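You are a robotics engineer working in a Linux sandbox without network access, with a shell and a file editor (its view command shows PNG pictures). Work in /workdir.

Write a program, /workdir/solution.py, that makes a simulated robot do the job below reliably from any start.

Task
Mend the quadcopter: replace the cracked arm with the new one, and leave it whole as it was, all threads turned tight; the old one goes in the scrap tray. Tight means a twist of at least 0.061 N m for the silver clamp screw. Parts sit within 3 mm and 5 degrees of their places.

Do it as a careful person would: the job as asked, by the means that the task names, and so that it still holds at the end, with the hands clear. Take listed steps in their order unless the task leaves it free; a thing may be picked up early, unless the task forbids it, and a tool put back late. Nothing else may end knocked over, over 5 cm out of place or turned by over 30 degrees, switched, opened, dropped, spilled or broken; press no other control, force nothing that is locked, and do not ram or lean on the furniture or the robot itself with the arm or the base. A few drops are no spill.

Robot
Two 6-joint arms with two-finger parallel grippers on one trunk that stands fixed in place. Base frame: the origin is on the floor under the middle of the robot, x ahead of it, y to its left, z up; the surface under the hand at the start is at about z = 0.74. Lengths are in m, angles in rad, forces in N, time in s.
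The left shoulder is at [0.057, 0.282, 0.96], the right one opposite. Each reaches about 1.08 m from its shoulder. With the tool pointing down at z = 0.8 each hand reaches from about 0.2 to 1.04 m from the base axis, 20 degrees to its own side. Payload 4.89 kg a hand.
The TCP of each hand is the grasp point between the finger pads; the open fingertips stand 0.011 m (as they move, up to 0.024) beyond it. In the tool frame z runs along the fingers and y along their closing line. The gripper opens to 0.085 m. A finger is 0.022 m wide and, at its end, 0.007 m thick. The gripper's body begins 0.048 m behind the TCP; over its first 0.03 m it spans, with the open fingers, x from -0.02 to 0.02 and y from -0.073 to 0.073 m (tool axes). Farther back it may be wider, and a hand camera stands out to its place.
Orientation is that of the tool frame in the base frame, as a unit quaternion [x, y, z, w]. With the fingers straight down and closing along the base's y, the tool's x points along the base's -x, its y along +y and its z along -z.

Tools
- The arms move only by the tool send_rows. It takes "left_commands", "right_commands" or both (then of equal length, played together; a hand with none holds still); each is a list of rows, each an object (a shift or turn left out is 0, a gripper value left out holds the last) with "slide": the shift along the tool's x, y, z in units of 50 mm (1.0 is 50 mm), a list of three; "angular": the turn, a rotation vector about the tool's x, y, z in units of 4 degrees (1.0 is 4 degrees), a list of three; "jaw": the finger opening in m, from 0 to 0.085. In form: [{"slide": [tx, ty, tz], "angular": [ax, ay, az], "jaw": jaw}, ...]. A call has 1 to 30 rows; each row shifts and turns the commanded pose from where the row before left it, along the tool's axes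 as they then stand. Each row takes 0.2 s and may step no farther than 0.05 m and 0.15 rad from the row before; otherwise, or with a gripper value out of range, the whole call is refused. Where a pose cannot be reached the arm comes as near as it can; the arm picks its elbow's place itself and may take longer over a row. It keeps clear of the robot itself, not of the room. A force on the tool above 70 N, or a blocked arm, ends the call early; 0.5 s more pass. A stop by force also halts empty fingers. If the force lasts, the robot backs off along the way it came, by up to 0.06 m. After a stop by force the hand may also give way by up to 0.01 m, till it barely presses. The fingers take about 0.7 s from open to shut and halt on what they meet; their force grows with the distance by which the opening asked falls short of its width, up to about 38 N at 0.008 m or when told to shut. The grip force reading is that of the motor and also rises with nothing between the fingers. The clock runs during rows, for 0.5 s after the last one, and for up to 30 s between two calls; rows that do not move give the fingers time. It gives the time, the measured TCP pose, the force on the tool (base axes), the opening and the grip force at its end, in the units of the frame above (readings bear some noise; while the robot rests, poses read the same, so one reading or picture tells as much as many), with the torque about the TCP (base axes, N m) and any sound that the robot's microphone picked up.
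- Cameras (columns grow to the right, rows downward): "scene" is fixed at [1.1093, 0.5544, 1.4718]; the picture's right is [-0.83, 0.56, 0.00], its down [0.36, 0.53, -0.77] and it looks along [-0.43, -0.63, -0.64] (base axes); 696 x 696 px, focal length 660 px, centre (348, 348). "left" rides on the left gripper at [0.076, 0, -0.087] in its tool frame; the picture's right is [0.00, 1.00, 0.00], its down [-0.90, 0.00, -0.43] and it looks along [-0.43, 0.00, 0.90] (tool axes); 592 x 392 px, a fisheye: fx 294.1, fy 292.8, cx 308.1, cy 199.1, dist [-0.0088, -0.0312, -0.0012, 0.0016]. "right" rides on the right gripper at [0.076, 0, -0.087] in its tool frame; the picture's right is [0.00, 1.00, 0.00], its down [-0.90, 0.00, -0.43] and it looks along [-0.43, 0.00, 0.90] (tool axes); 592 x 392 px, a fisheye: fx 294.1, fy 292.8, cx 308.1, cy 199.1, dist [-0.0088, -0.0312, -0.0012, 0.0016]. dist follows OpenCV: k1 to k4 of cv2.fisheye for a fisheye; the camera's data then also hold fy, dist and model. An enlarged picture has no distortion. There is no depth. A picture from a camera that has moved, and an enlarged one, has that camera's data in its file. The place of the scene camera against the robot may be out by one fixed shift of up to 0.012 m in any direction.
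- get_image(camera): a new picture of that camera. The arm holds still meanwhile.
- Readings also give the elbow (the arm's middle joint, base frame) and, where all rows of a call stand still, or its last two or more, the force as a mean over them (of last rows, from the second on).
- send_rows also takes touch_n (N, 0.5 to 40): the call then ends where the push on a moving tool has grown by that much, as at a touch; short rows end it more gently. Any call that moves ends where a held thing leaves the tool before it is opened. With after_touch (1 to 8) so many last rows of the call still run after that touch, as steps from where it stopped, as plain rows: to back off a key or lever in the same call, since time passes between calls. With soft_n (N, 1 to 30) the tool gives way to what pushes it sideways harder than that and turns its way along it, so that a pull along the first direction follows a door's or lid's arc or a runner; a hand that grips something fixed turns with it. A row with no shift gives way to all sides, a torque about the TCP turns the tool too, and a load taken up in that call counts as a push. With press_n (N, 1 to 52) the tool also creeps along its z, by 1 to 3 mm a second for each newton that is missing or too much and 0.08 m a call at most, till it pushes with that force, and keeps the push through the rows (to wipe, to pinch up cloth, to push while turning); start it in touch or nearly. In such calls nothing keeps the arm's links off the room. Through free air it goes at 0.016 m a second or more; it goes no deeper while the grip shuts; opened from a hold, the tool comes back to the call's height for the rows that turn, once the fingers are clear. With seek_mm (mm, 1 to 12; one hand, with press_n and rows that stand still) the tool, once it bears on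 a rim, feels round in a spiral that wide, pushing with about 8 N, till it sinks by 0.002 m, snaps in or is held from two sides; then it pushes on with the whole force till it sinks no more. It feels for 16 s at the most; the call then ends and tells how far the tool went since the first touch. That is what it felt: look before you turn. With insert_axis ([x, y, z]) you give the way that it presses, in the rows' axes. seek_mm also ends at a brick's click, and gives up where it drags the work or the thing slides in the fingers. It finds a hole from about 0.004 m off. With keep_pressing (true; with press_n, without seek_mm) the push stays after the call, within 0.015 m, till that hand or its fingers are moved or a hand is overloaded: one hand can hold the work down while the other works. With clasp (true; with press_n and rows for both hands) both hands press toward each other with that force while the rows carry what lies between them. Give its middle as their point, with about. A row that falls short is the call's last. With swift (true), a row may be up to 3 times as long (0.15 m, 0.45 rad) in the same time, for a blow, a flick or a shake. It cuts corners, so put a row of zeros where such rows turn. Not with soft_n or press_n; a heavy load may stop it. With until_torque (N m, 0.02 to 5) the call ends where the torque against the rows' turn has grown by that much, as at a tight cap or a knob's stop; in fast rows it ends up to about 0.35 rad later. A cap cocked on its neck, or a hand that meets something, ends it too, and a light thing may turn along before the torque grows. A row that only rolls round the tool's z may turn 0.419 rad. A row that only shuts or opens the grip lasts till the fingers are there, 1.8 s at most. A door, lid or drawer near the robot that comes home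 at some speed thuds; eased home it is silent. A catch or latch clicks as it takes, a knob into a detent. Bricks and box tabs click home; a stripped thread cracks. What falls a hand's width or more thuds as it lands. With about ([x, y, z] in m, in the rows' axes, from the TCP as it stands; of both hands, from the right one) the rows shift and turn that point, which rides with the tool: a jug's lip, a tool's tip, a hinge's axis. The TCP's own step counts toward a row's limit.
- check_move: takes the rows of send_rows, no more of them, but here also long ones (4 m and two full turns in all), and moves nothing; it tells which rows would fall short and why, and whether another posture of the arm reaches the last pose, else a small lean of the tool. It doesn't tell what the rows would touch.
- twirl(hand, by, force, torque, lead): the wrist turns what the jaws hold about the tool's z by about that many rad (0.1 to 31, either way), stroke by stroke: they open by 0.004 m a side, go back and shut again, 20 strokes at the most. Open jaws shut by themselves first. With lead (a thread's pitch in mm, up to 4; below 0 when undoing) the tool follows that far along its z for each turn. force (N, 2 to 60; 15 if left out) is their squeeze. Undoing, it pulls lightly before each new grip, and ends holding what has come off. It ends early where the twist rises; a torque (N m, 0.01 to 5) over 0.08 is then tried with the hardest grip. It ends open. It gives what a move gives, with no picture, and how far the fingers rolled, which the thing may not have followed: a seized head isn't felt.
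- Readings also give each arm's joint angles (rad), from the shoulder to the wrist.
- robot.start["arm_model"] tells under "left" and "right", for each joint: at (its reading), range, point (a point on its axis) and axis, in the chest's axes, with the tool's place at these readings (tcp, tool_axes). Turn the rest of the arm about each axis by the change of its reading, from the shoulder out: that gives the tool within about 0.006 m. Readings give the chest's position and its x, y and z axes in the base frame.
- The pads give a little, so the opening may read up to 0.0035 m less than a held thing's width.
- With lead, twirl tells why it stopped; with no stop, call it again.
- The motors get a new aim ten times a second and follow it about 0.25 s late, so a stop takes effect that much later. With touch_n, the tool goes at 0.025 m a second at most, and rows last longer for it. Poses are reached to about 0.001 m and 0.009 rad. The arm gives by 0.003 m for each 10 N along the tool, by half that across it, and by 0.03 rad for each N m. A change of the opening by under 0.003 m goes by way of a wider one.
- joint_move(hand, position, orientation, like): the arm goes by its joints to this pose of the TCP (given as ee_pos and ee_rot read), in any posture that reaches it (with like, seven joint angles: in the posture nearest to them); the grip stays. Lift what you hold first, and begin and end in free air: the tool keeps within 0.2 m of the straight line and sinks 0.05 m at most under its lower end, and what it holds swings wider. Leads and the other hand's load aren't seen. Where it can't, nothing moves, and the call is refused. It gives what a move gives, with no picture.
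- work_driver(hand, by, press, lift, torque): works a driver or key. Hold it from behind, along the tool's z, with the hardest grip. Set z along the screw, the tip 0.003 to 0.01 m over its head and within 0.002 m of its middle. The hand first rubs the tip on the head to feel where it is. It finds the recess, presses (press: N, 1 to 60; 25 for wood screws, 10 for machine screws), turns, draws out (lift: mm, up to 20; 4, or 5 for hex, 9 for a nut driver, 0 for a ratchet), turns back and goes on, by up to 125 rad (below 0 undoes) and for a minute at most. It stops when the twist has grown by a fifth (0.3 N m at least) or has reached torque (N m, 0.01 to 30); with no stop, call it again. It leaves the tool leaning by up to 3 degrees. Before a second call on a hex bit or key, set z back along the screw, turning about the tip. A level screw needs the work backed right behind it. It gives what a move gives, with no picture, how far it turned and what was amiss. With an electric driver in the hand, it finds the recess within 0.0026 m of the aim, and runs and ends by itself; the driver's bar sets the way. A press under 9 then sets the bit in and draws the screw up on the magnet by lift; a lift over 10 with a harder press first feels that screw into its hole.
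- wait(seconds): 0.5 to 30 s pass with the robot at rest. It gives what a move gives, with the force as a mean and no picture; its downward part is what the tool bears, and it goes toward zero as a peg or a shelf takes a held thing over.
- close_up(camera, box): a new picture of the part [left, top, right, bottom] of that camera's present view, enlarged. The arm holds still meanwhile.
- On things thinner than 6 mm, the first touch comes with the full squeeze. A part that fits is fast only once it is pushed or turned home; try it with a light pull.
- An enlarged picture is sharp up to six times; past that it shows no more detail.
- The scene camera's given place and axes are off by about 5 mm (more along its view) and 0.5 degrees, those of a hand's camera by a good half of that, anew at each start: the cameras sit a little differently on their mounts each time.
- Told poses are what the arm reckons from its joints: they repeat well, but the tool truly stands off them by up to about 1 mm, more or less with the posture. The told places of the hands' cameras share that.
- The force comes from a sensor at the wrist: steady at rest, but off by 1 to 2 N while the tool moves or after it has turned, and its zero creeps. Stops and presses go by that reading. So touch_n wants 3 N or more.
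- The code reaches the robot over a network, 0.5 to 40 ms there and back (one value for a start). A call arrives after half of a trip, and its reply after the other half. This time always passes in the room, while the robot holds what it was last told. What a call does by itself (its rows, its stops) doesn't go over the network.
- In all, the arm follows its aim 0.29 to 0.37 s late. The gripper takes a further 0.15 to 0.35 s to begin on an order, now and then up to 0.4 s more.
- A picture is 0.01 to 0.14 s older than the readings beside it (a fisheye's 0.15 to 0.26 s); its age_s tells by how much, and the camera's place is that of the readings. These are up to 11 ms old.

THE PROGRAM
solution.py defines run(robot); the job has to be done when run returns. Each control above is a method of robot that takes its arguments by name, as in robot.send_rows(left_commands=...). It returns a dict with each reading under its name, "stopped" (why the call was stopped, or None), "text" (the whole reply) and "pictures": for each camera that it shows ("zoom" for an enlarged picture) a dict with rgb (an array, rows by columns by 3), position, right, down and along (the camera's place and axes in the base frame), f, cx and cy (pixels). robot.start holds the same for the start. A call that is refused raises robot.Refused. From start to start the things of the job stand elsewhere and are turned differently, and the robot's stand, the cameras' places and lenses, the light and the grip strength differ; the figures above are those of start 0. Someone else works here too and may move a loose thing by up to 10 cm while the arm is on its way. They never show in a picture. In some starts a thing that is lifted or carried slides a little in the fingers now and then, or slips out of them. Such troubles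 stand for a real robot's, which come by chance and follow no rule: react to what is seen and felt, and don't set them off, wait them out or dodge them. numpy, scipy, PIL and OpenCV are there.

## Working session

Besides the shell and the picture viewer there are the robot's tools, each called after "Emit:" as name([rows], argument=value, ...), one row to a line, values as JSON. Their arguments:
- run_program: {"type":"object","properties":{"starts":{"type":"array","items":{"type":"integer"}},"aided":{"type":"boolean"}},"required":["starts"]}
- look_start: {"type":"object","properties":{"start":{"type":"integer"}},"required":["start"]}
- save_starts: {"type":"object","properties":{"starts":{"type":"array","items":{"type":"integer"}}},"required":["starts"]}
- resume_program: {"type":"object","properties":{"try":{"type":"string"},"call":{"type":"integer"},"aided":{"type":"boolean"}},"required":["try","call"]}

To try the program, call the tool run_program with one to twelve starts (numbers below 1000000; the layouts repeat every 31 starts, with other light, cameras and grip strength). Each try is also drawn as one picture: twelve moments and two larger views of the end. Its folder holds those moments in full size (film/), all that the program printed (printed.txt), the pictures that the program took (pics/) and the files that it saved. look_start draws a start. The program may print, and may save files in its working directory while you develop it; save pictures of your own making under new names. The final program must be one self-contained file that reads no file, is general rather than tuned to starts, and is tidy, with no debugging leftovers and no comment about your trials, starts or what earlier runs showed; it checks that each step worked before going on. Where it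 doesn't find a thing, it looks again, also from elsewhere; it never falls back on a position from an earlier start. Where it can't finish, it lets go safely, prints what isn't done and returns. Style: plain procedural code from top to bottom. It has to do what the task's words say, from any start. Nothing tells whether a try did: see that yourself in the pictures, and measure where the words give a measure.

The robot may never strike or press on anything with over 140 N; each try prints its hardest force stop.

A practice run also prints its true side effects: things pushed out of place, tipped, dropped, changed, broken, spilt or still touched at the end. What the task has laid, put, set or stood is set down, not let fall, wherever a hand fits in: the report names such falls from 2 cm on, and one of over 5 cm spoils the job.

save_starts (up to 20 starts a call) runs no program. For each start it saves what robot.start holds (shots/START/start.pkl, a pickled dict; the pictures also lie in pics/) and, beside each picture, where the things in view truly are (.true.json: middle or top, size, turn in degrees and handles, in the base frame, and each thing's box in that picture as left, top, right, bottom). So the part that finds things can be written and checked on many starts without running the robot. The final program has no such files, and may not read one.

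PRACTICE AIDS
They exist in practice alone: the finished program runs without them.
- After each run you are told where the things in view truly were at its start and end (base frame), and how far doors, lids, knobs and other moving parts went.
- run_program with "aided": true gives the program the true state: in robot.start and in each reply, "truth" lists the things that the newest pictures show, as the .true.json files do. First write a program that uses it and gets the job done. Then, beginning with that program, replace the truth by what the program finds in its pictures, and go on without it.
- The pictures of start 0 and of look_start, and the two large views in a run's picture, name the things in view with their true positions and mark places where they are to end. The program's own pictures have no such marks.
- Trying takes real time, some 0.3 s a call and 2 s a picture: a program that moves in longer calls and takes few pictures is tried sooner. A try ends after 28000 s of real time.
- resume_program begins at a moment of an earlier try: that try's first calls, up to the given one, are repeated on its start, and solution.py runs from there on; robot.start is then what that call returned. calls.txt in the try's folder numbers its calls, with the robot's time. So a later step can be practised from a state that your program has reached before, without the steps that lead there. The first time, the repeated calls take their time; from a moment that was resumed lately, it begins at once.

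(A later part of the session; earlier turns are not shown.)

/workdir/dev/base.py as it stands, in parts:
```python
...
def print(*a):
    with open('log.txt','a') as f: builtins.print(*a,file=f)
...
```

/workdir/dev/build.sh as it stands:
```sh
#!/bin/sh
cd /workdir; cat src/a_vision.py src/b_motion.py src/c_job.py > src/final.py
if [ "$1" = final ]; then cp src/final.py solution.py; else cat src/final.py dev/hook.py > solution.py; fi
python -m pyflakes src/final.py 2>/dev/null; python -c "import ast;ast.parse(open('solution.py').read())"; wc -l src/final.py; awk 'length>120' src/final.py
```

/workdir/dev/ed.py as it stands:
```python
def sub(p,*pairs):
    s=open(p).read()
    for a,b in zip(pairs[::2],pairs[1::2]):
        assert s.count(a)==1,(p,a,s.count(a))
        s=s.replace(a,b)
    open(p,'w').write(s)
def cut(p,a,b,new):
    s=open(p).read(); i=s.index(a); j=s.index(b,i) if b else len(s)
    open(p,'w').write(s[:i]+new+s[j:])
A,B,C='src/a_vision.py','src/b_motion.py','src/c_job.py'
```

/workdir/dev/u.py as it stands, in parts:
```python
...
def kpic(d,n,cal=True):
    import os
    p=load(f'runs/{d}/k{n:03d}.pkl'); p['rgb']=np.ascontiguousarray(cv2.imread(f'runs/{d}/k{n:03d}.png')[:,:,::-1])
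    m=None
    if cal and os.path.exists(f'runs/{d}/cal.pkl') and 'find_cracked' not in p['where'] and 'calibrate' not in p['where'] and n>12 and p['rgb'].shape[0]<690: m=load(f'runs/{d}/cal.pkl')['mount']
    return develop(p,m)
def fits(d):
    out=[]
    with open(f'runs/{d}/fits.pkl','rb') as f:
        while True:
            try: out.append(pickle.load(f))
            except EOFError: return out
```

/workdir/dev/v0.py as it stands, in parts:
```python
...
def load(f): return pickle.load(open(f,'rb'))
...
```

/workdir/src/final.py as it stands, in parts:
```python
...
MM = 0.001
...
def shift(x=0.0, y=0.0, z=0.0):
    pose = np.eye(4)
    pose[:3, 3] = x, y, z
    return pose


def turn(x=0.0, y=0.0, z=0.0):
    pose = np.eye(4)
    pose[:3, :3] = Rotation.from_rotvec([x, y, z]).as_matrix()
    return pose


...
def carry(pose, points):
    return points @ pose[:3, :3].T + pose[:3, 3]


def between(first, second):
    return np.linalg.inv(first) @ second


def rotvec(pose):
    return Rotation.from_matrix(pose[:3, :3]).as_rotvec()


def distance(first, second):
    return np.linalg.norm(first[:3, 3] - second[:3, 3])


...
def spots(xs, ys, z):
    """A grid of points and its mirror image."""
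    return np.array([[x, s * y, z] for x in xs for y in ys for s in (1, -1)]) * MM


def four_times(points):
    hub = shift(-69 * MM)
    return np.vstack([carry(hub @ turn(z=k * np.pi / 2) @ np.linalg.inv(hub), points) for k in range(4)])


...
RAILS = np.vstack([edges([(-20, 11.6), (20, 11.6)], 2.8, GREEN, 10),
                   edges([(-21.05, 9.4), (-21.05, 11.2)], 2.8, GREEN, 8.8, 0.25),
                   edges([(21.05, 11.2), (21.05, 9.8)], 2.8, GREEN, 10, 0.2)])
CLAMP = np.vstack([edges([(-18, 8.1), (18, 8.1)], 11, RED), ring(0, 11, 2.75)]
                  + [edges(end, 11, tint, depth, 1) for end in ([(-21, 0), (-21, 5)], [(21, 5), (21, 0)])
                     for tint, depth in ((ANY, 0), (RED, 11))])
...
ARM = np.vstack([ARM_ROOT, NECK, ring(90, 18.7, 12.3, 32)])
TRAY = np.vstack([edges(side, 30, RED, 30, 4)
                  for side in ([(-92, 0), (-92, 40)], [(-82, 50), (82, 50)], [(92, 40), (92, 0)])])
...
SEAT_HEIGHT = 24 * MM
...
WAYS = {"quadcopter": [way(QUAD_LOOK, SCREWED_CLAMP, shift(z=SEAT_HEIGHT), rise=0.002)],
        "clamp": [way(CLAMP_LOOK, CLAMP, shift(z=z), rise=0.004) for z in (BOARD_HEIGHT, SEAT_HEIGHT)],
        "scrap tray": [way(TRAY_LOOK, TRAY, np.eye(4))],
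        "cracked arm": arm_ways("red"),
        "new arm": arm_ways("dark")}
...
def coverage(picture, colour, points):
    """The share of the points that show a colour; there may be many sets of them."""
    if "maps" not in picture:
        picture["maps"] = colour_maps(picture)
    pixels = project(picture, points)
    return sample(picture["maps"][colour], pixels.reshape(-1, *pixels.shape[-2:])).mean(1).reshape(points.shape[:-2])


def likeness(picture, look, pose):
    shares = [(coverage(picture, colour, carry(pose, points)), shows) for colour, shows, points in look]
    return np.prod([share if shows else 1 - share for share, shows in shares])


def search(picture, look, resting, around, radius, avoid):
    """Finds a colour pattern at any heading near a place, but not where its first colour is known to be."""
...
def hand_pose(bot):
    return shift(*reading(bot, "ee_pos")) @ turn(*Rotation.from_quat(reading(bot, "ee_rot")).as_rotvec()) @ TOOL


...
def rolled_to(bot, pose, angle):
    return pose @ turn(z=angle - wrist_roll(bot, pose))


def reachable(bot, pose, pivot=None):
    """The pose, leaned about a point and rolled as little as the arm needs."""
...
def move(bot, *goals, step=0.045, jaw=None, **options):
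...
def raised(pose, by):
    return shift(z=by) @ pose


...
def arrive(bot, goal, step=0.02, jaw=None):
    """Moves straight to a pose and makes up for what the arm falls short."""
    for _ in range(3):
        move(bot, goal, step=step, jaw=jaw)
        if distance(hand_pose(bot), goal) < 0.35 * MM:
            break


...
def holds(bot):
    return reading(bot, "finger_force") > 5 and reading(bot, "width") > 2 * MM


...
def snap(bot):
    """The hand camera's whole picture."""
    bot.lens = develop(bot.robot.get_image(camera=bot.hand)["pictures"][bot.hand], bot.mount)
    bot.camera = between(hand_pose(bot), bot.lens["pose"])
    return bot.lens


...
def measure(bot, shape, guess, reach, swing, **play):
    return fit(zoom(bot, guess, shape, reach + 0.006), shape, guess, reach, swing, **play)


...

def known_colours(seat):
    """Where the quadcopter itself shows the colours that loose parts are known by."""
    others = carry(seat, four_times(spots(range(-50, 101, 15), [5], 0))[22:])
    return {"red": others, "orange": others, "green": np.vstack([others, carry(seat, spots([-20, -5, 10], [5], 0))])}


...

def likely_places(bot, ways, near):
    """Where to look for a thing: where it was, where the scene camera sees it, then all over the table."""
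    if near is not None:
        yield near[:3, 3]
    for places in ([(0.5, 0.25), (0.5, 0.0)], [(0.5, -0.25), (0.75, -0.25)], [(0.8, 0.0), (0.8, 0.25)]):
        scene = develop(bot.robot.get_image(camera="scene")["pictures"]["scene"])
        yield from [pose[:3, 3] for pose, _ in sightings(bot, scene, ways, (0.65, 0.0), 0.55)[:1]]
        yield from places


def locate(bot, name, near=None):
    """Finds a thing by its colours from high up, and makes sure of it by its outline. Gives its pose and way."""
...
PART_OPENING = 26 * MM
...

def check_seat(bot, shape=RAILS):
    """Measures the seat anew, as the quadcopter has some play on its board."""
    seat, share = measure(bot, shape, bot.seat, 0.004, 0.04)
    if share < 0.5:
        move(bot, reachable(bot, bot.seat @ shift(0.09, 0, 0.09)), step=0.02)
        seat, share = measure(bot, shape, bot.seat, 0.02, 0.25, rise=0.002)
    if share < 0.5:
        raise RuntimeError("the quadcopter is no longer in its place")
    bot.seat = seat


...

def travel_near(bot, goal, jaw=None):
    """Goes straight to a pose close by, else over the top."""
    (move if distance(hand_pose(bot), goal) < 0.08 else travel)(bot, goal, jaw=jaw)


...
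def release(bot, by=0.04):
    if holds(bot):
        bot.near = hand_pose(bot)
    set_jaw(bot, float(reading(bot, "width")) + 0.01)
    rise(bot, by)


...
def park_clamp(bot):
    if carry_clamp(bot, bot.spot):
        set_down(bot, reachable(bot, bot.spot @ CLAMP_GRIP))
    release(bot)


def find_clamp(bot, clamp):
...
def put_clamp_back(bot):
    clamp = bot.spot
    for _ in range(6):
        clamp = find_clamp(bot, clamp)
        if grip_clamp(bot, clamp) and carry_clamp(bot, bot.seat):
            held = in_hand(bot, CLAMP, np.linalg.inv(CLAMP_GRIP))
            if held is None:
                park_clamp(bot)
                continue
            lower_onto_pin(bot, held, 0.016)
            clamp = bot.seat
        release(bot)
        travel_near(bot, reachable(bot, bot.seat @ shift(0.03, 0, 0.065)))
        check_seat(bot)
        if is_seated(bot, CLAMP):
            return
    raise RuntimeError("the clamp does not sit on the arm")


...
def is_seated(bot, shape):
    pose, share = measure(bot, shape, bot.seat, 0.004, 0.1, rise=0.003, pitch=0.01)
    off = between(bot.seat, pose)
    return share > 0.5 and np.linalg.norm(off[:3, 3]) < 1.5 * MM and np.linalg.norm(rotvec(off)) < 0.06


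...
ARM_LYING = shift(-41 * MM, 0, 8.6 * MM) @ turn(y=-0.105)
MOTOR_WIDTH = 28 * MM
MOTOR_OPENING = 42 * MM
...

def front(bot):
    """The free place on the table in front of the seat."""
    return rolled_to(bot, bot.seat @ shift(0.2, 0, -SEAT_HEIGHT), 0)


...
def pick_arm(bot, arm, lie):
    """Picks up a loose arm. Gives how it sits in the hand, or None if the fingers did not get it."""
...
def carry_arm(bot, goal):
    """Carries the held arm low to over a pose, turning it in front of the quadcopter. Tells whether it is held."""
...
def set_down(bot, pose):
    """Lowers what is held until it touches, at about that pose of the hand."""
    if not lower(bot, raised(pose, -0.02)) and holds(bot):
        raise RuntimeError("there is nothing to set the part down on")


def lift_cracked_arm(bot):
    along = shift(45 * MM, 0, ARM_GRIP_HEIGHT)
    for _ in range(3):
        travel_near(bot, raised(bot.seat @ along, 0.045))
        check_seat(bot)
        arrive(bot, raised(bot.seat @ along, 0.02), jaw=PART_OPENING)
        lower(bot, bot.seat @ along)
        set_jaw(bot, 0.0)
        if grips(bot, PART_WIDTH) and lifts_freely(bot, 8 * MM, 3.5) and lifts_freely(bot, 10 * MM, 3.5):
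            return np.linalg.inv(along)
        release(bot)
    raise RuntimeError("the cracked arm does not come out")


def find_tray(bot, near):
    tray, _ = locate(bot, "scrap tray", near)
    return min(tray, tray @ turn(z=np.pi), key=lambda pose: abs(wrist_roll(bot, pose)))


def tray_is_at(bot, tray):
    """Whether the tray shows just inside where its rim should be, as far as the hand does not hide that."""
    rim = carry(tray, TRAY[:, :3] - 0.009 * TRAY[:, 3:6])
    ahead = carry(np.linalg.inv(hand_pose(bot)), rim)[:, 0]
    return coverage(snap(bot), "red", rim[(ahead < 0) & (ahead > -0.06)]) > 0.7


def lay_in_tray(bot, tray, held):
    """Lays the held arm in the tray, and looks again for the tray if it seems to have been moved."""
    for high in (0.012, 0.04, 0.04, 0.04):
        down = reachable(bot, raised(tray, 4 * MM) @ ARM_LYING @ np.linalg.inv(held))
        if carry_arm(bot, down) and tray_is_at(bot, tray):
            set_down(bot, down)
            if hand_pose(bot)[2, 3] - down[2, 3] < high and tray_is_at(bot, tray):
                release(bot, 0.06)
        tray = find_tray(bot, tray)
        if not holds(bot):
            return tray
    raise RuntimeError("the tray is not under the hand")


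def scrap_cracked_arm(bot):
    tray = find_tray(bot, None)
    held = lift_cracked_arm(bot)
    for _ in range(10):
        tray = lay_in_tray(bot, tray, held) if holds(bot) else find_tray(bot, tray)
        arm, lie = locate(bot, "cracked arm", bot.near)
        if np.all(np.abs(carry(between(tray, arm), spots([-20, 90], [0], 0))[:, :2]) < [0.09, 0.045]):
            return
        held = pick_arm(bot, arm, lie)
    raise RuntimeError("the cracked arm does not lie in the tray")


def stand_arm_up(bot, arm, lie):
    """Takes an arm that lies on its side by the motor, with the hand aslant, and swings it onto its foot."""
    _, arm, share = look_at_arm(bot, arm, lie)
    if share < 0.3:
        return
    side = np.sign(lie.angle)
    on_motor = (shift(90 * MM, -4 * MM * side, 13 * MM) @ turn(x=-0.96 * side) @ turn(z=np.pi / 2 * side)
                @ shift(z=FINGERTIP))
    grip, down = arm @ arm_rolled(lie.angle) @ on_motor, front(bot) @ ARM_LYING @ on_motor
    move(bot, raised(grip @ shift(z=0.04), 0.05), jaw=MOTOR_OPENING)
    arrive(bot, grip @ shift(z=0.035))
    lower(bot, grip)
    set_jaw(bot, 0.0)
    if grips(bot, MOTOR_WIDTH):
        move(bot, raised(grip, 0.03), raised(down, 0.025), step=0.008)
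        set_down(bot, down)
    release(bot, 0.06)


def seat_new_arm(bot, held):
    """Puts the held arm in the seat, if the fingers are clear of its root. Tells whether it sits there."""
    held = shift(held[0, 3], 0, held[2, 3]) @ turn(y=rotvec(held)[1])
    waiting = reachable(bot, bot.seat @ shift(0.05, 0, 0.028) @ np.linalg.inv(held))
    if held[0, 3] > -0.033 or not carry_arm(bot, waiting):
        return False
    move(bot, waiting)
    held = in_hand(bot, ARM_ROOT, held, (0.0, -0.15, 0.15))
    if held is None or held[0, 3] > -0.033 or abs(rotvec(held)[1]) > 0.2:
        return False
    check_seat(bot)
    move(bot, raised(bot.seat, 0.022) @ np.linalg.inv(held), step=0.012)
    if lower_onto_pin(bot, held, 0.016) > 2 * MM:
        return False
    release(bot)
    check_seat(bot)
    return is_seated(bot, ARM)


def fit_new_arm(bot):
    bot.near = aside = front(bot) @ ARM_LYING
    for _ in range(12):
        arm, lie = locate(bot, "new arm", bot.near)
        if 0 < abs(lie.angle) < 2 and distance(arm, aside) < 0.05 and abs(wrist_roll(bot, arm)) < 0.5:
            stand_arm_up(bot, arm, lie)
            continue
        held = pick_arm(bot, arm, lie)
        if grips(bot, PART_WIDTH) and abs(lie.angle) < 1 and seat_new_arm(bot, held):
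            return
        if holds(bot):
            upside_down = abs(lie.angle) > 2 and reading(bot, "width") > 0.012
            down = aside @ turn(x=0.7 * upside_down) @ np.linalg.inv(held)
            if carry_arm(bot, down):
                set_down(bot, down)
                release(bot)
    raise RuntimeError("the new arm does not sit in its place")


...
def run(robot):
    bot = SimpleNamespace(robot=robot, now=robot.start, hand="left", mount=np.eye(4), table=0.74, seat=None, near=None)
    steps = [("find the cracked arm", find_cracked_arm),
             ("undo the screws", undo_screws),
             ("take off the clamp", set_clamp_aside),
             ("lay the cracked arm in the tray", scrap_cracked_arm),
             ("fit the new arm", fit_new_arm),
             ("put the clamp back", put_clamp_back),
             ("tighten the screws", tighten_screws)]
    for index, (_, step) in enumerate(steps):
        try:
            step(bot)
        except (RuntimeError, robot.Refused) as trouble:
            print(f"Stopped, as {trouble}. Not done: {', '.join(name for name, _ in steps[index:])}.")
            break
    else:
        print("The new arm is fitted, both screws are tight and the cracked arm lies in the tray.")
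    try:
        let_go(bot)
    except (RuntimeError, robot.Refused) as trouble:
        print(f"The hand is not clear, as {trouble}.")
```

View /workdir/dev/t.png

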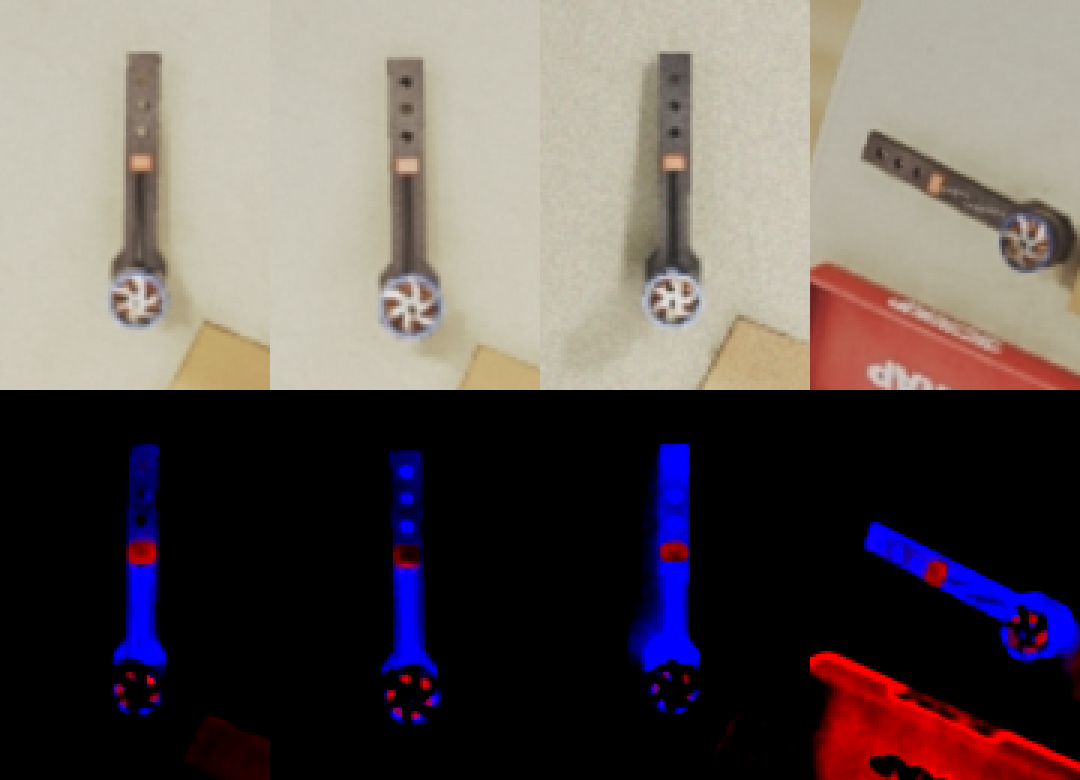

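```bash
cd /workdir; python - <<'E'
import sys; sys.path.insert(0,'dev')
from ed import *
cut(B,'def known_colours(seat):','def likely_places','''def known_colours(bot):
    """Where the quadcopter and the filled tray show the colours that loose parts are known by."""
    if bot.seat is None:
        return {}
    known = carry(bot.seat, four_times(spots(range(-50, 101, 15), [5], 0))[22:])
    if bot.filled_tray is not None:
        known = np.vstack([known, carry(bot.filled_tray, spots(range(-72, 73, 24), [0, 26], 15))])
    return {"red": known, "orange": known, "green": np.vstack([known, carry(bot.seat, spots([-20, -5, 10], [5], 0))])}


def sightings(bot, picture, ways, around, radius):
    """The poses and ways in which a thing may lie in a picture, the likeliest first."""
    found = []
    for lie in ways:
        pose = search(picture, lie.look, raised(lie.resting, bot.table), around, radius, known_colours(bot))
        if pose is not None and (lie.resting[2, 3] <= SEAT_HEIGHT or distance(pose, bot.seat) < 0.05):
            found.append((pose, lie))
    return sorted(found, key=lambda pair: -likeness(picture, pair[1].look, pair[0]))


''')
cut(C,'def check_seat(bot','def travel_near','''def sees_seat(bot, shape=RAILS):
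    """Measures the seat anew, as the quadcopter has some play on its board. Tells whether it was seen."""
    seat, share = measure(bot, shape, bot.seat, 0.004, 0.04)
    if share < 0.5:
        move(bot, reachable(bot, bot.seat @ shift(0.09, 0, 0.09)), step=0.02)
        seat, share = measure(bot, shape, bot.seat, 0.02, 0.25, rise=0.002)
    if share >= 0.5:
        bot.seat = seat
    return share >= 0.5


def look_at_clamp(bot):
    travel_near(bot, reachable(bot, bot.seat @ shift(0.03, 0, 0.065)))
    if not sees_seat(bot, np.vstack([RAILS, CLAMP])):
        raise RuntimeError("the clamp is no longer in its place")


''')
sub(C,'''        check_seat(bot)
        if is_seated(bot, CLAMP):''','''        if sees_seat(bot) and is_seated(bot, CLAMP):''',
'''        check_seat(bot)
        arrive(bot, raised(bot.seat @ along, 0.02), jaw=PART_OPENING)''','''        if not sees_seat(bot):
            continue
        arrive(bot, raised(bot.seat @ along, 0.02), jaw=PART_OPENING)''',
'''    if held is None or held[0, 3] > -0.033 or abs(rotvec(held)[1]) > 0.2:
        return False
    check_seat(bot)
''','''    if held is None or held[0, 3] > -0.033 or abs(rotvec(held)[1]) > 0.2 or not sees_seat(bot):
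        return False
''','''    release(bot)
    check_seat(bot)
    return is_seated(bot, ARM)''','''    release(bot)
    return sees_seat(bot) and is_seated(bot, ARM)''',
'''def front(bot):
    """The free place on the table in front of the seat."""
    return rolled_to(bot, bot.seat @ shift(0.2, 0, -SEAT_HEIGHT), 0)''','''def front(bot, side=0.0):
    """A place on the table in front of the seat."""
    return rolled_to(bot, bot.seat @ shift(0.2, side, -SEAT_HEIGHT), 0)''',
'''def lift_cracked_arm(bot):''','''def lay_down(bot, place, held):
    down = reachable(bot, place @ np.linalg.inv(held))
    if carry_arm(bot, down):
        set_down(bot, down)
        release(bot)


def lift_cracked_arm(bot):''',
'''            down = aside @ turn(x=0.7 * upside_down) @ np.linalg.inv(held)
            if carry_arm(bot, down):
                set_down(bot, down)
                release(bot)
''','''            lay_down(bot, aside @ turn(x=0.7 * upside_down), held)
''',
'''    bot = SimpleNamespace(robot=robot, now=robot.start, hand="left", mount=np.eye(4), table=0.74, seat=None, near=None)
''','''    bot = SimpleNamespace(robot=robot, now=robot.start, hand="left", mount=np.eye(4), table=0.74,
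                          seat=None, near=None, filled_tray=None)
''')
cut(C,'def tray_is_at(bot','def stand_arm_up','''def tray_is_at(bot, tray):
    """Whether the tray shows just inside where its rim should be, where the hand does not hide that."""
    rim = carry(tray, TRAY[:, :3] - 0.009 * TRAY[:, 3:6])
    ahead = carry(np.linalg.inv(hand_pose(bot)), rim)[:, 0]
    return coverage(snap(bot), "red", rim[np.argsort(np.abs(ahead + 0.03))[:30]]) > 0.7


def lay_in_tray(bot, tray, held):
    """Lays the held arm in the tray, or out of the way if the tray is not seen and felt to be under it."""
    down = reachable(bot, raised(tray, 4 * MM) @ ARM_LYING @ np.linalg.inv(held))
    if carry_arm(bot, down) and tray_is_at(bot, tray):
        set_down(bot, down)
        if carry(hand_pose(bot) @ held, ARM_ENDS)[:, 2].min() < bot.table + 0.02 and tray_is_at(bot, tray):
            release(bot, 0.06)
    if holds(bot):
        lay_down(bot, front(bot, -0.11 * np.sign(between(bot.seat, tray)[1, 3])) @ ARM_LYING, held)


def lies_in(tray, arm):
    return np.all(np.abs(carry(between(tray, arm), ARM_ENDS)[:, :2]) < [0.094, 0.046])


def scrap_cracked_arm(bot):
    tray = find_tray(bot, None)
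    held = lift_cracked_arm(bot)
    for _ in range(10):
        if holds(bot):
            lay_in_tray(bot, tray, held)
        tray = find_tray(bot, tray)
        seen = sightings(bot, bot.lens, WAYS["cracked arm"], tray[:3, 3], 0.15)
        arm, lie = seen[0] if seen and lies_in(tray, seen[0][0]) else locate(bot, "cracked arm", bot.near)
        if lies_in(tray, arm):
            bot.filled_tray = tray
            return
        held = pick_arm(bot, arm, lie)
    raise RuntimeError("the cracked arm does not lie in the tray")


''')
sub(C,'''MOTOR_WIDTH = 28''','''ARM_ENDS = np.array([[-25, 0, -6], [90, 0, -18]]) * MM
MOTOR_WIDTH = 28''')
E
dev/build.sh; grep -n check_seat src/final.py; cat > dev/t_tr.py <<'E'
from u import *
import final as F
from multiprocessing import Pool
def one(d):
    out=[];d=d[5:]
    try: cal=load(f'runs/{d}/cal.pkl')
    except: return out
    bot=SimpleNamespace(seat=cal['seat'],table=cal['seat'][2,3]-SEAT_HEIGHT,filled_tray=None)
    W={int(f[-7:-4]):load(f)['where'] for f in glob.glob(f'runs/{d}/k*.pkl')}
    fs=[f for f in fits(d) if f['name']=='TRAY']
    for s in sorted(W):
        if 'survey' in W[s] and s+1 in W and W[s+1].startswith('find_tray'):
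            lens=kpic(d,s); tray=[f for f in fs if f['id']==s+1][0]['pose']
            t=[t for t in lens['truth'] if t['name']=='cracked arm']
            c=carry(np.linalg.inv(tray),np.array(t[0]['centre']))*1e3 if t else np.full(3,999.)
            seen=F.sightings(bot,lens,F.WAYS['cracked arm'],tray[:3,3],0.15)
            says=bool(seen and F.lies_in(tray,seen[0][0])); true=bool(np.all(np.abs(c[:2])<[60,45]))
            out.append(('in',d,s,says,true,round(float(likeness(lens,seen[0][1].look,seen[0][0])),2) if seen else None,c.round(),t[0]['tilt'] if t else None))
        if 'tray_is_at' in W[s]:
            lens=kpic(d,s); tray=max([f for f in fs if f['id']<s],key=lambda f:f['id'])['pose']
            cam=shift(0.076,0,-0.087); cam[:3,:3]=np.transpose([[0,1,0],[-0.9026,0,-0.4305],[-0.4305,0,0.9026]]); hand=lens['pose']@np.linalg.inv(cam)@F.TOOL
            rim=carry(tray,TRAY[:,:3]-0.009*TRAY[:,3:6]); ahead=carry(np.linalg.inv(hand),rim)[:,0]
            t=[t for t in lens['truth'] if 'tray' in t['name'] and 'centre' in t]
            out.append(('at',d,s,round(float(coverage(lens,'red',rim[np.argsort(np.abs(ahead+0.03))[:30]])),2),round(np.linalg.norm(np.array(t[0]['centre'][:2])-tray[:2,3])*1e3) if t else None))
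    return out
if __name__=='__main__':
    R=sum(Pool(2).map(one,sorted(glob.glob('runs/01[46]_*'))),[])
    I=[r for r in R if r[0]=='in']; print(len(I),sum(r[4] for r in I),sorted(r[5] or 0 for r in I if r[4]))
    for r in I:
        if r[3]!=r[4]: print(r)
    T=[r for r in R if r[0]=='at']; print(len(T)); print(*sorted(T,key=lambda r:r[3])[:10],sep='\n')
E
python dev/t_tr.py
```

```text
1126 src/final.py
93 33 [0, 0, 0, 0, 0, 0, 0, 0, 0.06, 0.07, 0.07, 0.22, 0.51, 0.63, 0.64, 0.71, 0.73, 0.73, 0.74, 0.75, 0.75, 0.76, 0.77, 0.77, 0.78, 0.78, 0.79, 0.8, 0.8, 0.81, 0.83, 0.84, 0.86]
('in', '014_start10', 132, False, True, 0.06, array([ -0.,  -4., 322.]), 2)
('in', '014_start10', 145, False, True, 0.07, array([ -1.,  -2., 322.]), 2)
('in', '014_start10', 158, False, True, 0.07, array([ -1.,  -4., 317.]), 5)
('in', '014_start18', 129, False, True, None, array([  0.,   9., 327.]), 11)
('in', '014_start18', 142, False, True, None, array([  3.,  11., 328.]), 11)
('in', '014_start18', 155, False, True, None, array([  2.,  12., 327.]), 12)
('in', '014_start18', 168, False, True, None, array([  2.,   9., 327.]), 11)
('in', '014_start18', 181, False, True, None, array([  2.,  10., 328.]), 11)
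('in', '014_start18', 194, False, True, None, array([  3.,  10., 327.]), 11)
('in', '014_start18', 207, False, True, None, array([  0.,   7., 327.]), 11)
('in', '014_start6', 216, False, True, None, array([  0.,  -4., 325.]), 6)
74
('at', '016_start26', 139, 0.07, 49)
('at', '014_start18', 166, 0.57, 1)
('at', '014_start18', 205, 0.58, 1)
('at', '014_start18', 140, 0.59, 1)
('at', '014_start18', 153, 0.59, 1)
('at', '014_start18', 192, 0.6, 1)
('at', '014_start18', 179, 0.61, 1)
('at', '014_start18', 127, 0.64, 2)
('at', '014_start10', 130, 0.74, 1)
('at', '014_start10', 143, 0.74, 2)
```

```bash
cd /workdir; python - <<'E'
import sys; sys.path.insert(0,'dev')
from ed import *
sub(C,'''        except (RuntimeError, robot.Refused) as trouble:
            print(f"Stopped''','''        except Exception as trouble:
            print(f"Stopped''')
E
dev/build.sh final
```

```text
1126 src/final.py
```

Emit:
run_program(starts=[31,32,33,34,35,36,37,38,39,40,41,42])

```text
start 31: the program ran to its end; ended at 436 s after 210 calls; force stops 0; side effects: none; picture: runs/017_start31/film.png
truly, at the start (base frame, m): new arm middle [0.625, 0.044, 0.761], turned -56.0 degrees; red arm clamp middle [0.824, 0.054, 0.769], turned 180.0 degrees; silver clamp screw middle [0.837, 0.054, 0.766], turned -135.0 degrees; silver clamp screw middle [0.811, 0.054, 0.766], turned -135.0 degrees; cracked arm middle [0.783, 0.054, 0.772], turned 180.0 degrees; scrap tray top [0.725, -0.176, 0.744], turned -160.0 degrees; scrap tray middle [0.725, -0.176, 0.755], turned -160.0 degrees; yellow hex driver middle [1.045, 0.192, 0.815], turned -135.0 degrees; long-range quadcopter middle [0.893, 0.054, 0.778], turned -135.0 degrees
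truly, at the end (base frame, m): new arm middle [0.783, 0.055, 0.772], turned 180.0 degrees; red arm clamp middle [0.824, 0.055, 0.769], turned 180.0 degrees; silver clamp screw middle [0.837, 0.055, 0.766], turned -21.0 degrees; silver clamp screw middle [0.811, 0.055, 0.766], turned -14.0 degrees; cracked arm middle [0.722, -0.177, 0.765], turned 20.0 degrees; scrap tray top [0.725, -0.176, 0.744], turned -160.0 degrees; long-range quadcopter middle [0.893, 0.054, 0.778], turned -136.0 degrees; yellow hex driver middle [1.045, 0.192, 0.815], turned -135.0 degrees; scrap tray middle [0.725, -0.176, 0.755], turned -160.0 degrees; leaflet middle [1.068, -0.144, 0.873], turned -134.0 degrees
The new arm is fitted, both screws are tight and the cracked arm lies in the tray.

start 32: the program ran to its end; ended at 528 s after 250 calls; force stops 0; side effects: none; picture: runs/017_start32/film.png
truly, at the start (base frame, m): new arm middle [0.668, -0.058, 0.761], turned 40.0 degrees; red arm clamp middle [0.859, 0.09, 0.769], turned 180.0 degrees; silver clamp screw middle [0.872, 0.09, 0.766], turned -135.0 degrees; silver clamp screw middle [0.846, 0.09, 0.766], turned -135.0 degrees; cracked arm middle [0.818, 0.09, 0.772], turned 180.0 degrees; scrap tray top [0.805, -0.21, 0.744], turned 163.0 degrees; scrap tray middle [0.805, -0.21, 0.755], turned 163.0 degrees
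truly, at the end (base frame, m): new arm middle [0.819, 0.091, 0.772], turned 179.0 degrees; red arm clamp middle [0.859, 0.091, 0.769], turned 179.0 degrees; silver clamp screw middle [0.873, 0.091, 0.766], turned 4.0 degrees; silver clamp screw middle [0.847, 0.091, 0.766], turned 2.0 degrees; cracked arm middle [0.797, -0.203, 0.765], turned -12.0 degrees; scrap tray top [0.805, -0.21, 0.744], turned 163.0 degrees; long-range quadcopter middle [0.929, 0.09, 0.778], turned -136.0 degrees; yellow hex driver middle [1.081, 0.227, 0.815], turned -135.0 degrees; leaflet middle [1.142, -0.074, 0.873], turned -135.0 degrees; scrap tray middle [0.805, -0.21, 0.755], turned 163.0 degrees
The new arm is fitted, both screws are tight and the cracked arm lies in the tray.

start 33: the program ran to its end; ended at 714 s after 418 calls; force stops 0; side effects: none; picture: runs/017_start33/film.png
truly, at the start (base frame, m): new arm middle [0.732, -0.048, 0.766], turned -134.0 degrees; red arm clamp middle [0.859, 0.09, 0.769], turned 180.0 degrees; silver clamp screw middle [0.872, 0.09, 0.766], turned -135.0 degrees; silver clamp screw middle [0.846, 0.09, 0.766], turned -135.0 degrees; cracked arm middle [0.818, 0.09, 0.772], turned 180.0 degrees; scrap tray top [0.762, -0.162, 0.744], turned -136.0 degrees; scrap tray middle [0.762, -0.162, 0.755], turned -136.0 degrees; leaflet middle [1.071, -0.132, 0.873], turned -135.0 degrees
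truly, at the end (base frame, m): new arm middle [0.684, 0.131, 0.752], turned -169.0 degrees; red arm clamp middle [0.859, 0.159, 0.751], turned -180.0 degrees; silver clamp screw middle [0.872, 0.159, 0.759], turned 51.0 degrees; silver clamp screw middle [0.846, 0.158, 0.759], turned 54.0 degrees; cracked arm middle [0.759, -0.163, 0.765], turned 44.0 degrees; scrap tray top [0.762, -0.162, 0.744], turned -136.0 degrees; scrap tray middle [0.762, -0.162, 0.755], turned -136.0 degrees; long-range quadcopter middle [0.928, 0.09, 0.778], turned -135.0 degrees
Stopped, as the new arm does not sit in its place. Not done: fit the new arm, put the clamp back, tighten the screws.

start 34: the program ran to its end; ended at 461 s after 218 calls; force stops 0; side effects: none; picture: runs/017_start34/film.png
truly, at the start (base frame, m): new arm middle [0.603, -0.125, 0.761], turned 72.0 degrees; red arm clamp middle [0.859, 0.019, 0.769], turned 180.0 degrees; silver clamp screw middle [0.872, 0.019, 0.766], turned -135.0 degrees; silver clamp screw middle [0.846, 0.019, 0.766], turned -135.0 degrees; cracked arm middle [0.818, 0.019, 0.772], turned 180.0 degrees; scrap tray top [0.796, -0.206, 0.744], turned -130.0 degrees; scrap tray middle [0.796, -0.206, 0.755], turned -130.0 degrees
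truly, at the end (base frame, m): new arm middle [0.818, 0.02, 0.772], turned 180.0 degrees; red arm clamp middle [0.86, 0.02, 0.769], turned 180.0 degrees; silver clamp screw middle [0.872, 0.02, 0.766], turned 8.0 degrees; silver clamp screw middle [0.846, 0.02, 0.766], turned 5.0 degrees; cracked arm middle [0.795, -0.208, 0.765], turned 52.0 degrees; scrap tray top [0.796, -0.206, 0.744], turned -130.0 degrees; long-range quadcopter middle [0.928, 0.019, 0.778], turned -136.0 degrees; yellow hex driver middle [1.08, 0.157, 0.815], turned -135.0 degrees; scrap tray middle [0.796, -0.206, 0.755], turned -130.0 degrees; leaflet middle [1.083, -0.185, 0.873], turned -135.0 degrees
The new arm is fitted, both screws are tight and the cracked arm lies in the tray.

start 35: the program ran to its end; ended at 458 s after 211 calls; force stops 0; side effects: none; picture: runs/017_start35/film.png
truly, at the start (base frame, m): new arm middle [0.684, -0.041, 0.761], turned 3.0 degrees; red arm clamp middle [0.859, 0.09, 0.769], turned 180.0 degrees; silver clamp screw middle [0.872, 0.09, 0.766], turned -135.0 degrees; silver clamp screw middle [0.846, 0.09, 0.766], turned -135.0 degrees; cracked arm middle [0.818, 0.09, 0.772], turned 180.0 degrees; scrap tray top [0.776, -0.145, 0.744], turned -139.0 degrees; scrap tray middle [0.776, -0.145, 0.755], turned -139.0 degrees
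truly, at the end (base frame, m): new arm middle [0.819, 0.089, 0.772], turned -180.0 degrees; red arm clamp middle [0.86, 0.089, 0.769], turned -180.0 degrees; silver clamp screw middle [0.873, 0.089, 0.766], turned 14.0 degrees; silver clamp screw middle [0.847, 0.089, 0.766], turned 12.0 degrees; cracked arm middle [0.774, -0.147, 0.765], turned 41.0 degrees; scrap tray top [0.776, -0.145, 0.744], turned -139.0 degrees; long-range quadcopter middle [0.929, 0.089, 0.778], turned -135.0 degrees; yellow hex driver middle [1.081, 0.227, 0.815], turned -135.0 degrees; scrap tray middle [0.776, -0.145, 0.755], turned -139.0 degrees; leaflet middle [1.097, -0.134, 0.873], turned -133.0 degrees
The new arm is fitted, both screws are tight and the cracked arm lies in the tray.

start 36: the program ran to its end; ended at 523 s after 251 calls; force stops 0; side effects: none; picture: runs/017_start36/film.png
truly, at the start (base frame, m): new arm middle [0.638, -0.054, 0.761], turned -176.0 degrees; red arm clamp middle [0.859, 0.019, 0.769], turned 180.0 degrees; silver clamp screw middle [0.872, 0.019, 0.766], turned -135.0 degrees; silver clamp screw middle [0.846, 0.019, 0.766], turned -135.0 degrees; cracked arm middle [0.818, 0.019, 0.772], turned 180.0 degrees; scrap tray top [0.771, -0.216, 0.744], turned -151.0 degrees; scrap tray middle [0.771, -0.216, 0.755], turned -151.0 degrees
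truly, at the end (base frame, m): new arm middle [0.819, 0.021, 0.772], turned 179.0 degrees; red arm clamp middle [0.86, 0.02, 0.769], turned 179.0 degrees; silver clamp screw middle [0.872, 0.02, 0.766], turned 3.0 degrees; silver clamp screw middle [0.846, 0.02, 0.766], turned -33.0 degrees; cracked arm middle [0.785, -0.27, 0.763], turned 13.0 degrees; scrap tray top [0.788, -0.268, 0.744], turned -168.0 degrees; long-range quadcopter middle [0.928, 0.019, 0.778], turned -136.0 degrees; yellow hex driver middle [1.08, 0.157, 0.815], turned -135.0 degrees; leaflet middle [1.133, -0.148, 0.873], turned -131.0 degrees; scrap tray middle [0.788, -0.268, 0.755], turned -168.0 degrees
The new arm is fitted, both screws are tight and the cracked arm lies in the tray.

start 37: the program ran to its end; ended at 441 s after 211 calls; force stops 0; side effects: none; picture: runs/017_start37/film.png
truly, at the start (base frame, m): new arm middle [0.638, 0.006, 0.761], turned -51.0 degrees; red arm clamp middle [0.895, 0.125, 0.769], turned 180.0 degrees; silver clamp screw middle [0.908, 0.125, 0.766], turned -135.0 degrees; silver clamp screw middle [0.882, 0.125, 0.766], turned -135.0 degrees; cracked arm middle [0.854, 0.125, 0.772], turned 180.0 degrees; scrap tray top [0.777, -0.119, 0.744], turned -121.0 degrees
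truly, at the end (base frame, m): new arm middle [0.855, 0.125, 0.772], turned 180.0 degrees; red arm clamp middle [0.896, 0.125, 0.769], turned 179.0 degrees; silver clamp screw middle [0.908, 0.125, 0.766], turned 6.0 degrees; silver clamp screw middle [0.882, 0.125, 0.766], turned 1.0 degrees; cracked arm middle [0.777, -0.12, 0.765], turned 59.0 degrees; scrap tray top [0.777, -0.119, 0.744], turned -121.0 degrees; long-range quadcopter middle [0.964, 0.125, 0.778], turned -135.0 degrees; yellow hex driver middle [1.116, 0.263, 0.815], turned -135.0 degrees; scrap tray middle [0.777, -0.119, 0.755], turned -121.0 degrees; leaflet middle [1.148, -0.077, 0.873], turned -133.0 degrees
The new arm is fitted, both screws are tight and the cracked arm lies in the tray.

start 38: the program ran to its end; ended at 625 s after 360 calls; force stops 0; side effects: none; picture: runs/017_start38/film.png
truly, at the start (base frame, m): new arm middle [0.623, -0.002, 0.761], turned -114.0 degrees; red arm clamp middle [0.824, 0.054, 0.769], turned -180.0 degrees; silver clamp screw middle [0.837, 0.054, 0.766], turned -135.0 degrees; silver clamp screw middle [0.811, 0.054, 0.766], turned -135.0 degrees; cracked arm middle [0.783, 0.054, 0.772], turned -180.0 degrees; scrap tray top [0.76, -0.175, 0.744], turned 26.0 degrees; scrap tray middle [0.76, -0.175, 0.755], turned 26.0 degrees
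truly, at the end (base frame, m): new arm middle [0.783, 0.055, 0.772], turned 180.0 degrees; red arm clamp middle [0.824, 0.125, 0.751], turned 180.0 degrees; silver clamp screw middle [0.836, 0.125, 0.759], turned 40.0 degrees; silver clamp screw middle [0.81, 0.125, 0.759], turned 44.0 degrees; cracked arm middle [0.757, -0.175, 0.765], turned 26.0 degrees; scrap tray top [0.76, -0.175, 0.744], turned 26.0 degrees; long-range quadcopter middle [0.893, 0.055, 0.778], turned -135.0 degrees; scrap tray middle [0.76, -0.175, 0.755], turned 26.0 degrees; yellow hex driver middle [1.045, 0.192, 0.815], turned -135.0 degrees; leaflet middle [1.034, -0.191, 0.873], turned -137.0 degrees
Stopped, as the new arm does not sit in its place. Not done: fit the new arm, put the clamp back, tighten the screws.

start 39: the program ran to its end; ended at 490 s after 232 calls; force stops 0; side effects: none; picture: runs/017_start39/film.png
truly, at the start (base frame, m): new arm middle [0.629, -0.016, 0.761], turned 120.0 degrees; red arm clamp middle [0.824, 0.054, 0.769], turned -180.0 degrees; silver clamp screw middle [0.837, 0.054, 0.766], turned -135.0 degrees; silver clamp screw middle [0.811, 0.054, 0.766], turned -135.0 degrees; cracked arm middle [0.783, 0.054, 0.772], turned -180.0 degrees; scrap tray top [0.793, -0.19, 0.744], turned -135.0 degrees; scrap tray middle [0.793, -0.19, 0.755], turned -135.0 degrees; long-range quadcopter middle [0.893, 0.054, 0.778], turned -135.0 degrees; yellow hex driver middle [1.045, 0.192, 0.815], turned -135.0 degrees
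truly, at the end (base frame, m): new arm middle [0.783, 0.056, 0.772], turned 179.0 degrees; red arm clamp middle [0.824, 0.055, 0.769], turned 179.0 degrees; silver clamp screw middle [0.837, 0.055, 0.766], turned 16.0 degrees; silver clamp screw middle [0.811, 0.056, 0.766], turned 9.0 degrees; cracked arm middle [0.793, -0.191, 0.765], turned 46.0 degrees; long-range quadcopter middle [0.893, 0.055, 0.778], turned -136.0 degrees; yellow hex driver middle [1.045, 0.192, 0.815], turned -135.0 degrees; scrap tray middle [0.793, -0.19, 0.755], turned -135.0 degrees; leaflet middle [1.036, -0.192, 0.873], turned -136.0 degrees
The new arm is fitted, both screws are tight and the cracked arm lies in the tray.

start 40: the program ran to its end; ended at 549 s after 277 calls; force stops 0; side effects: none; picture: runs/017_start40/film.png
truly, at the start (base frame, m): new arm middle [0.635, -0.092, 0.761], turned 142.0 degrees; red arm clamp middle [0.644, 0.071, 0.769], turned -135.0 degrees; silver clamp screw middle [0.653, 0.081, 0.766], turned -90.0 degrees; silver clamp screw middle [0.635, 0.062, 0.766], turned -90.0 degrees; cracked arm middle [0.615, 0.042, 0.772], turned -135.0 degrees; scrap tray top [0.767, -0.132, 0.744], turned -89.0 degrees; yellow hex driver middle [0.703, 0.325, 0.815], turned -90.0 degrees; scrap tray middle [0.767, -0.132, 0.755], turned -89.0 degrees; long-range quadcopter middle [0.693, 0.12, 0.778], turned -90.0 degrees
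truly, at the end (base frame, m): new arm middle [0.614, 0.043, 0.772], turned -135.0 degrees; red arm clamp middle [0.644, 0.072, 0.769], turned -135.0 degrees; silver clamp screw middle [0.653, 0.081, 0.766], turned 79.0 degrees; silver clamp screw middle [0.634, 0.063, 0.766], turned 70.0 degrees; cracked arm middle [0.766, -0.129, 0.765], turned -89.0 degrees; scrap tray top [0.767, -0.132, 0.744], turned -89.0 degrees; long-range quadcopter middle [0.693, 0.12, 0.778], turned -91.0 degrees; yellow hex driver middle [0.703, 0.325, 0.815], turned -90.0 degrees; scrap tray middle [0.767, -0.132, 0.755], turned -89.0 degrees; leaflet middle [0.954, 0.12, 0.873], turned -88.0 degrees
The new arm is fitted, both screws are tight and the cracked arm lies in the tray.

start 41: the program ran to its end; ended at 485 s after 230 calls; force stops 0; side effects: none; picture: runs/017_start41/film.png
truly, at the start (base frame, m): new arm middle [0.65, -0.105, 0.766], turned 71.0 degrees; red arm clamp middle [0.644, 0.071, 0.769], turned -135.0 degrees; silver clamp screw middle [0.653, 0.08, 0.766], turned -90.0 degrees; silver clamp screw middle [0.635, 0.062, 0.766], turned -90.0 degrees; cracked arm middle [0.615, 0.042, 0.772], turned -135.0 degrees; scrap tray top [0.784, -0.132, 0.744], turned -93.0 degrees; yellow hex driver middle [0.703, 0.325, 0.815], turned -90.0 degrees; long-range quadcopter middle [0.693, 0.12, 0.778], turned -90.0 degrees; scrap tray middle [0.784, -0.132, 0.755], turned -93.0 degrees; leaflet middle [0.963, 0.131, 0.873], turned -88.0 degrees; white cell collar middle [0.673, 0.595, 0.744], turned -87.0 degrees; contact board middle [0.738, 0.595, 0.749], turned 88.0 degrees
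truly, at the end (base frame, m): new arm middle [0.614, 0.044, 0.772], turned -135.0 degrees; red arm clamp middle [0.644, 0.072, 0.769], turned -135.0 degrees; silver clamp screw middle [0.653, 0.081, 0.766], turned 67.0 degrees; silver clamp screw middle [0.634, 0.063, 0.766], turned 56.0 degrees; cracked arm middle [0.783, -0.132, 0.765], turned -93.0 degrees; scrap tray top [0.784, -0.132, 0.744], turned -93.0 degrees; long-range quadcopter middle [0.693, 0.12, 0.778], turned -91.0 degrees; yellow hex driver middle [0.703, 0.325, 0.815], turned -90.0 degrees; scrap tray middle [0.784, -0.132, 0.755], turned -93.0 degrees; leaflet middle [0.963, 0.131, 0.873], turned -88.0 degrees
The new arm is fitted, both screws are tight and the cracked arm lies in the tray.

start 42: the program ran to its end; ended at 453 s after 216 calls; force stops 0; side effects: none; picture: runs/017_start42/film.png
truly, at the start (base frame, m): new arm middle [0.514, -0.175, 0.761], turned -171.0 degrees; red arm clamp middle [0.594, 0.121, 0.769], turned -135.0 degrees; cracked arm middle [0.565, 0.092, 0.772], turned -135.0 degrees; scrap tray top [0.734, -0.09, 0.744], turned -90.0 degrees; yellow hex driver middle [0.653, 0.375, 0.815], turned -90.0 degrees; long-range quadcopter middle [0.643, 0.17, 0.778], turned -90.0 degrees; scrap tray middle [0.734, -0.09, 0.755], turned -90.0 degrees; leaflet middle [0.907, 0.174, 0.873], turned -88.0 degrees; white cell collar middle [0.623, 0.645, 0.744], turned -87.0 degrees
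truly, at the end (base frame, m): new arm middle [0.564, 0.094, 0.772], turned -136.0 degrees; red arm clamp middle [0.593, 0.122, 0.769], turned -136.0 degrees; silver clamp screw middle [0.603, 0.131, 0.766], turned 73.0 degrees; silver clamp screw middle [0.584, 0.113, 0.766], turned 64.0 degrees; cracked arm middle [0.735, -0.089, 0.765], turned -90.0 degrees; scrap tray top [0.734, -0.09, 0.744], turned -90.0 degrees; long-range quadcopter middle [0.643, 0.17, 0.778], turned -91.0 degrees; yellow hex driver middle [0.653, 0.375, 0.815], turned -90.0 degrees; scrap tray middle [0.734, -0.09, 0.755], turned -90.0 degrees; leaflet middle [0.907, 0.174, 0.873], turned -88.0 degrees
The new arm is fitted, both screws are tight and the cracked arm lies in the tray.
```

```bash
cd /workdir; cp solution.py dev/fallback_017.py; dev/build.sh; ls runs/017_start38/pics | head -5; ls runs/017_start38/pics | wc -l; sed -n 130,165p runs/017_start38/calls.txt | cut -c1-110
```

```text
1126 src/final.py
000_left.json
000_left.png
000_right.json
000_right.png
000_scene.json
226
130 269.9 s send_rows
131 271.6 s send_rows
132 274.1 s send_rows
133 274.1 s get_image
134 275.0 s close_up
135 275.6 s close_up
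136 278.3 s send_rows
137 278.4 s close_up
138 281.9 s send_rows
139 283.6 s send_rows
140 284.9 s send_rows
141 289.0 s send_rows
142 290.3 s send_rows
143 295.4 s send_rows
144 298.3 s send_rows
145 299.6 s send_rows
146 301.5 s send_rows
147 305.0 s send_rows
148 305.0 s get_image
149 307.4 s send_rows
150 307.4 s get_image
151 307.6 s close_up
152 308.2 s close_up
153 308.8 s close_up
154 311.7 s send_rows
155 311.7 s close_up
156 313.4 s send_rows
157 315.9 s send_rows
158 315.9 s close_up
159 317.4 s send_rows
160 318.7 s send_rows
161 320.0 s send_rows
162 324.1 s send_rows
163 325.4 s send_rows
164 326.9 s send_rows
165 329.7 s send_rows
```

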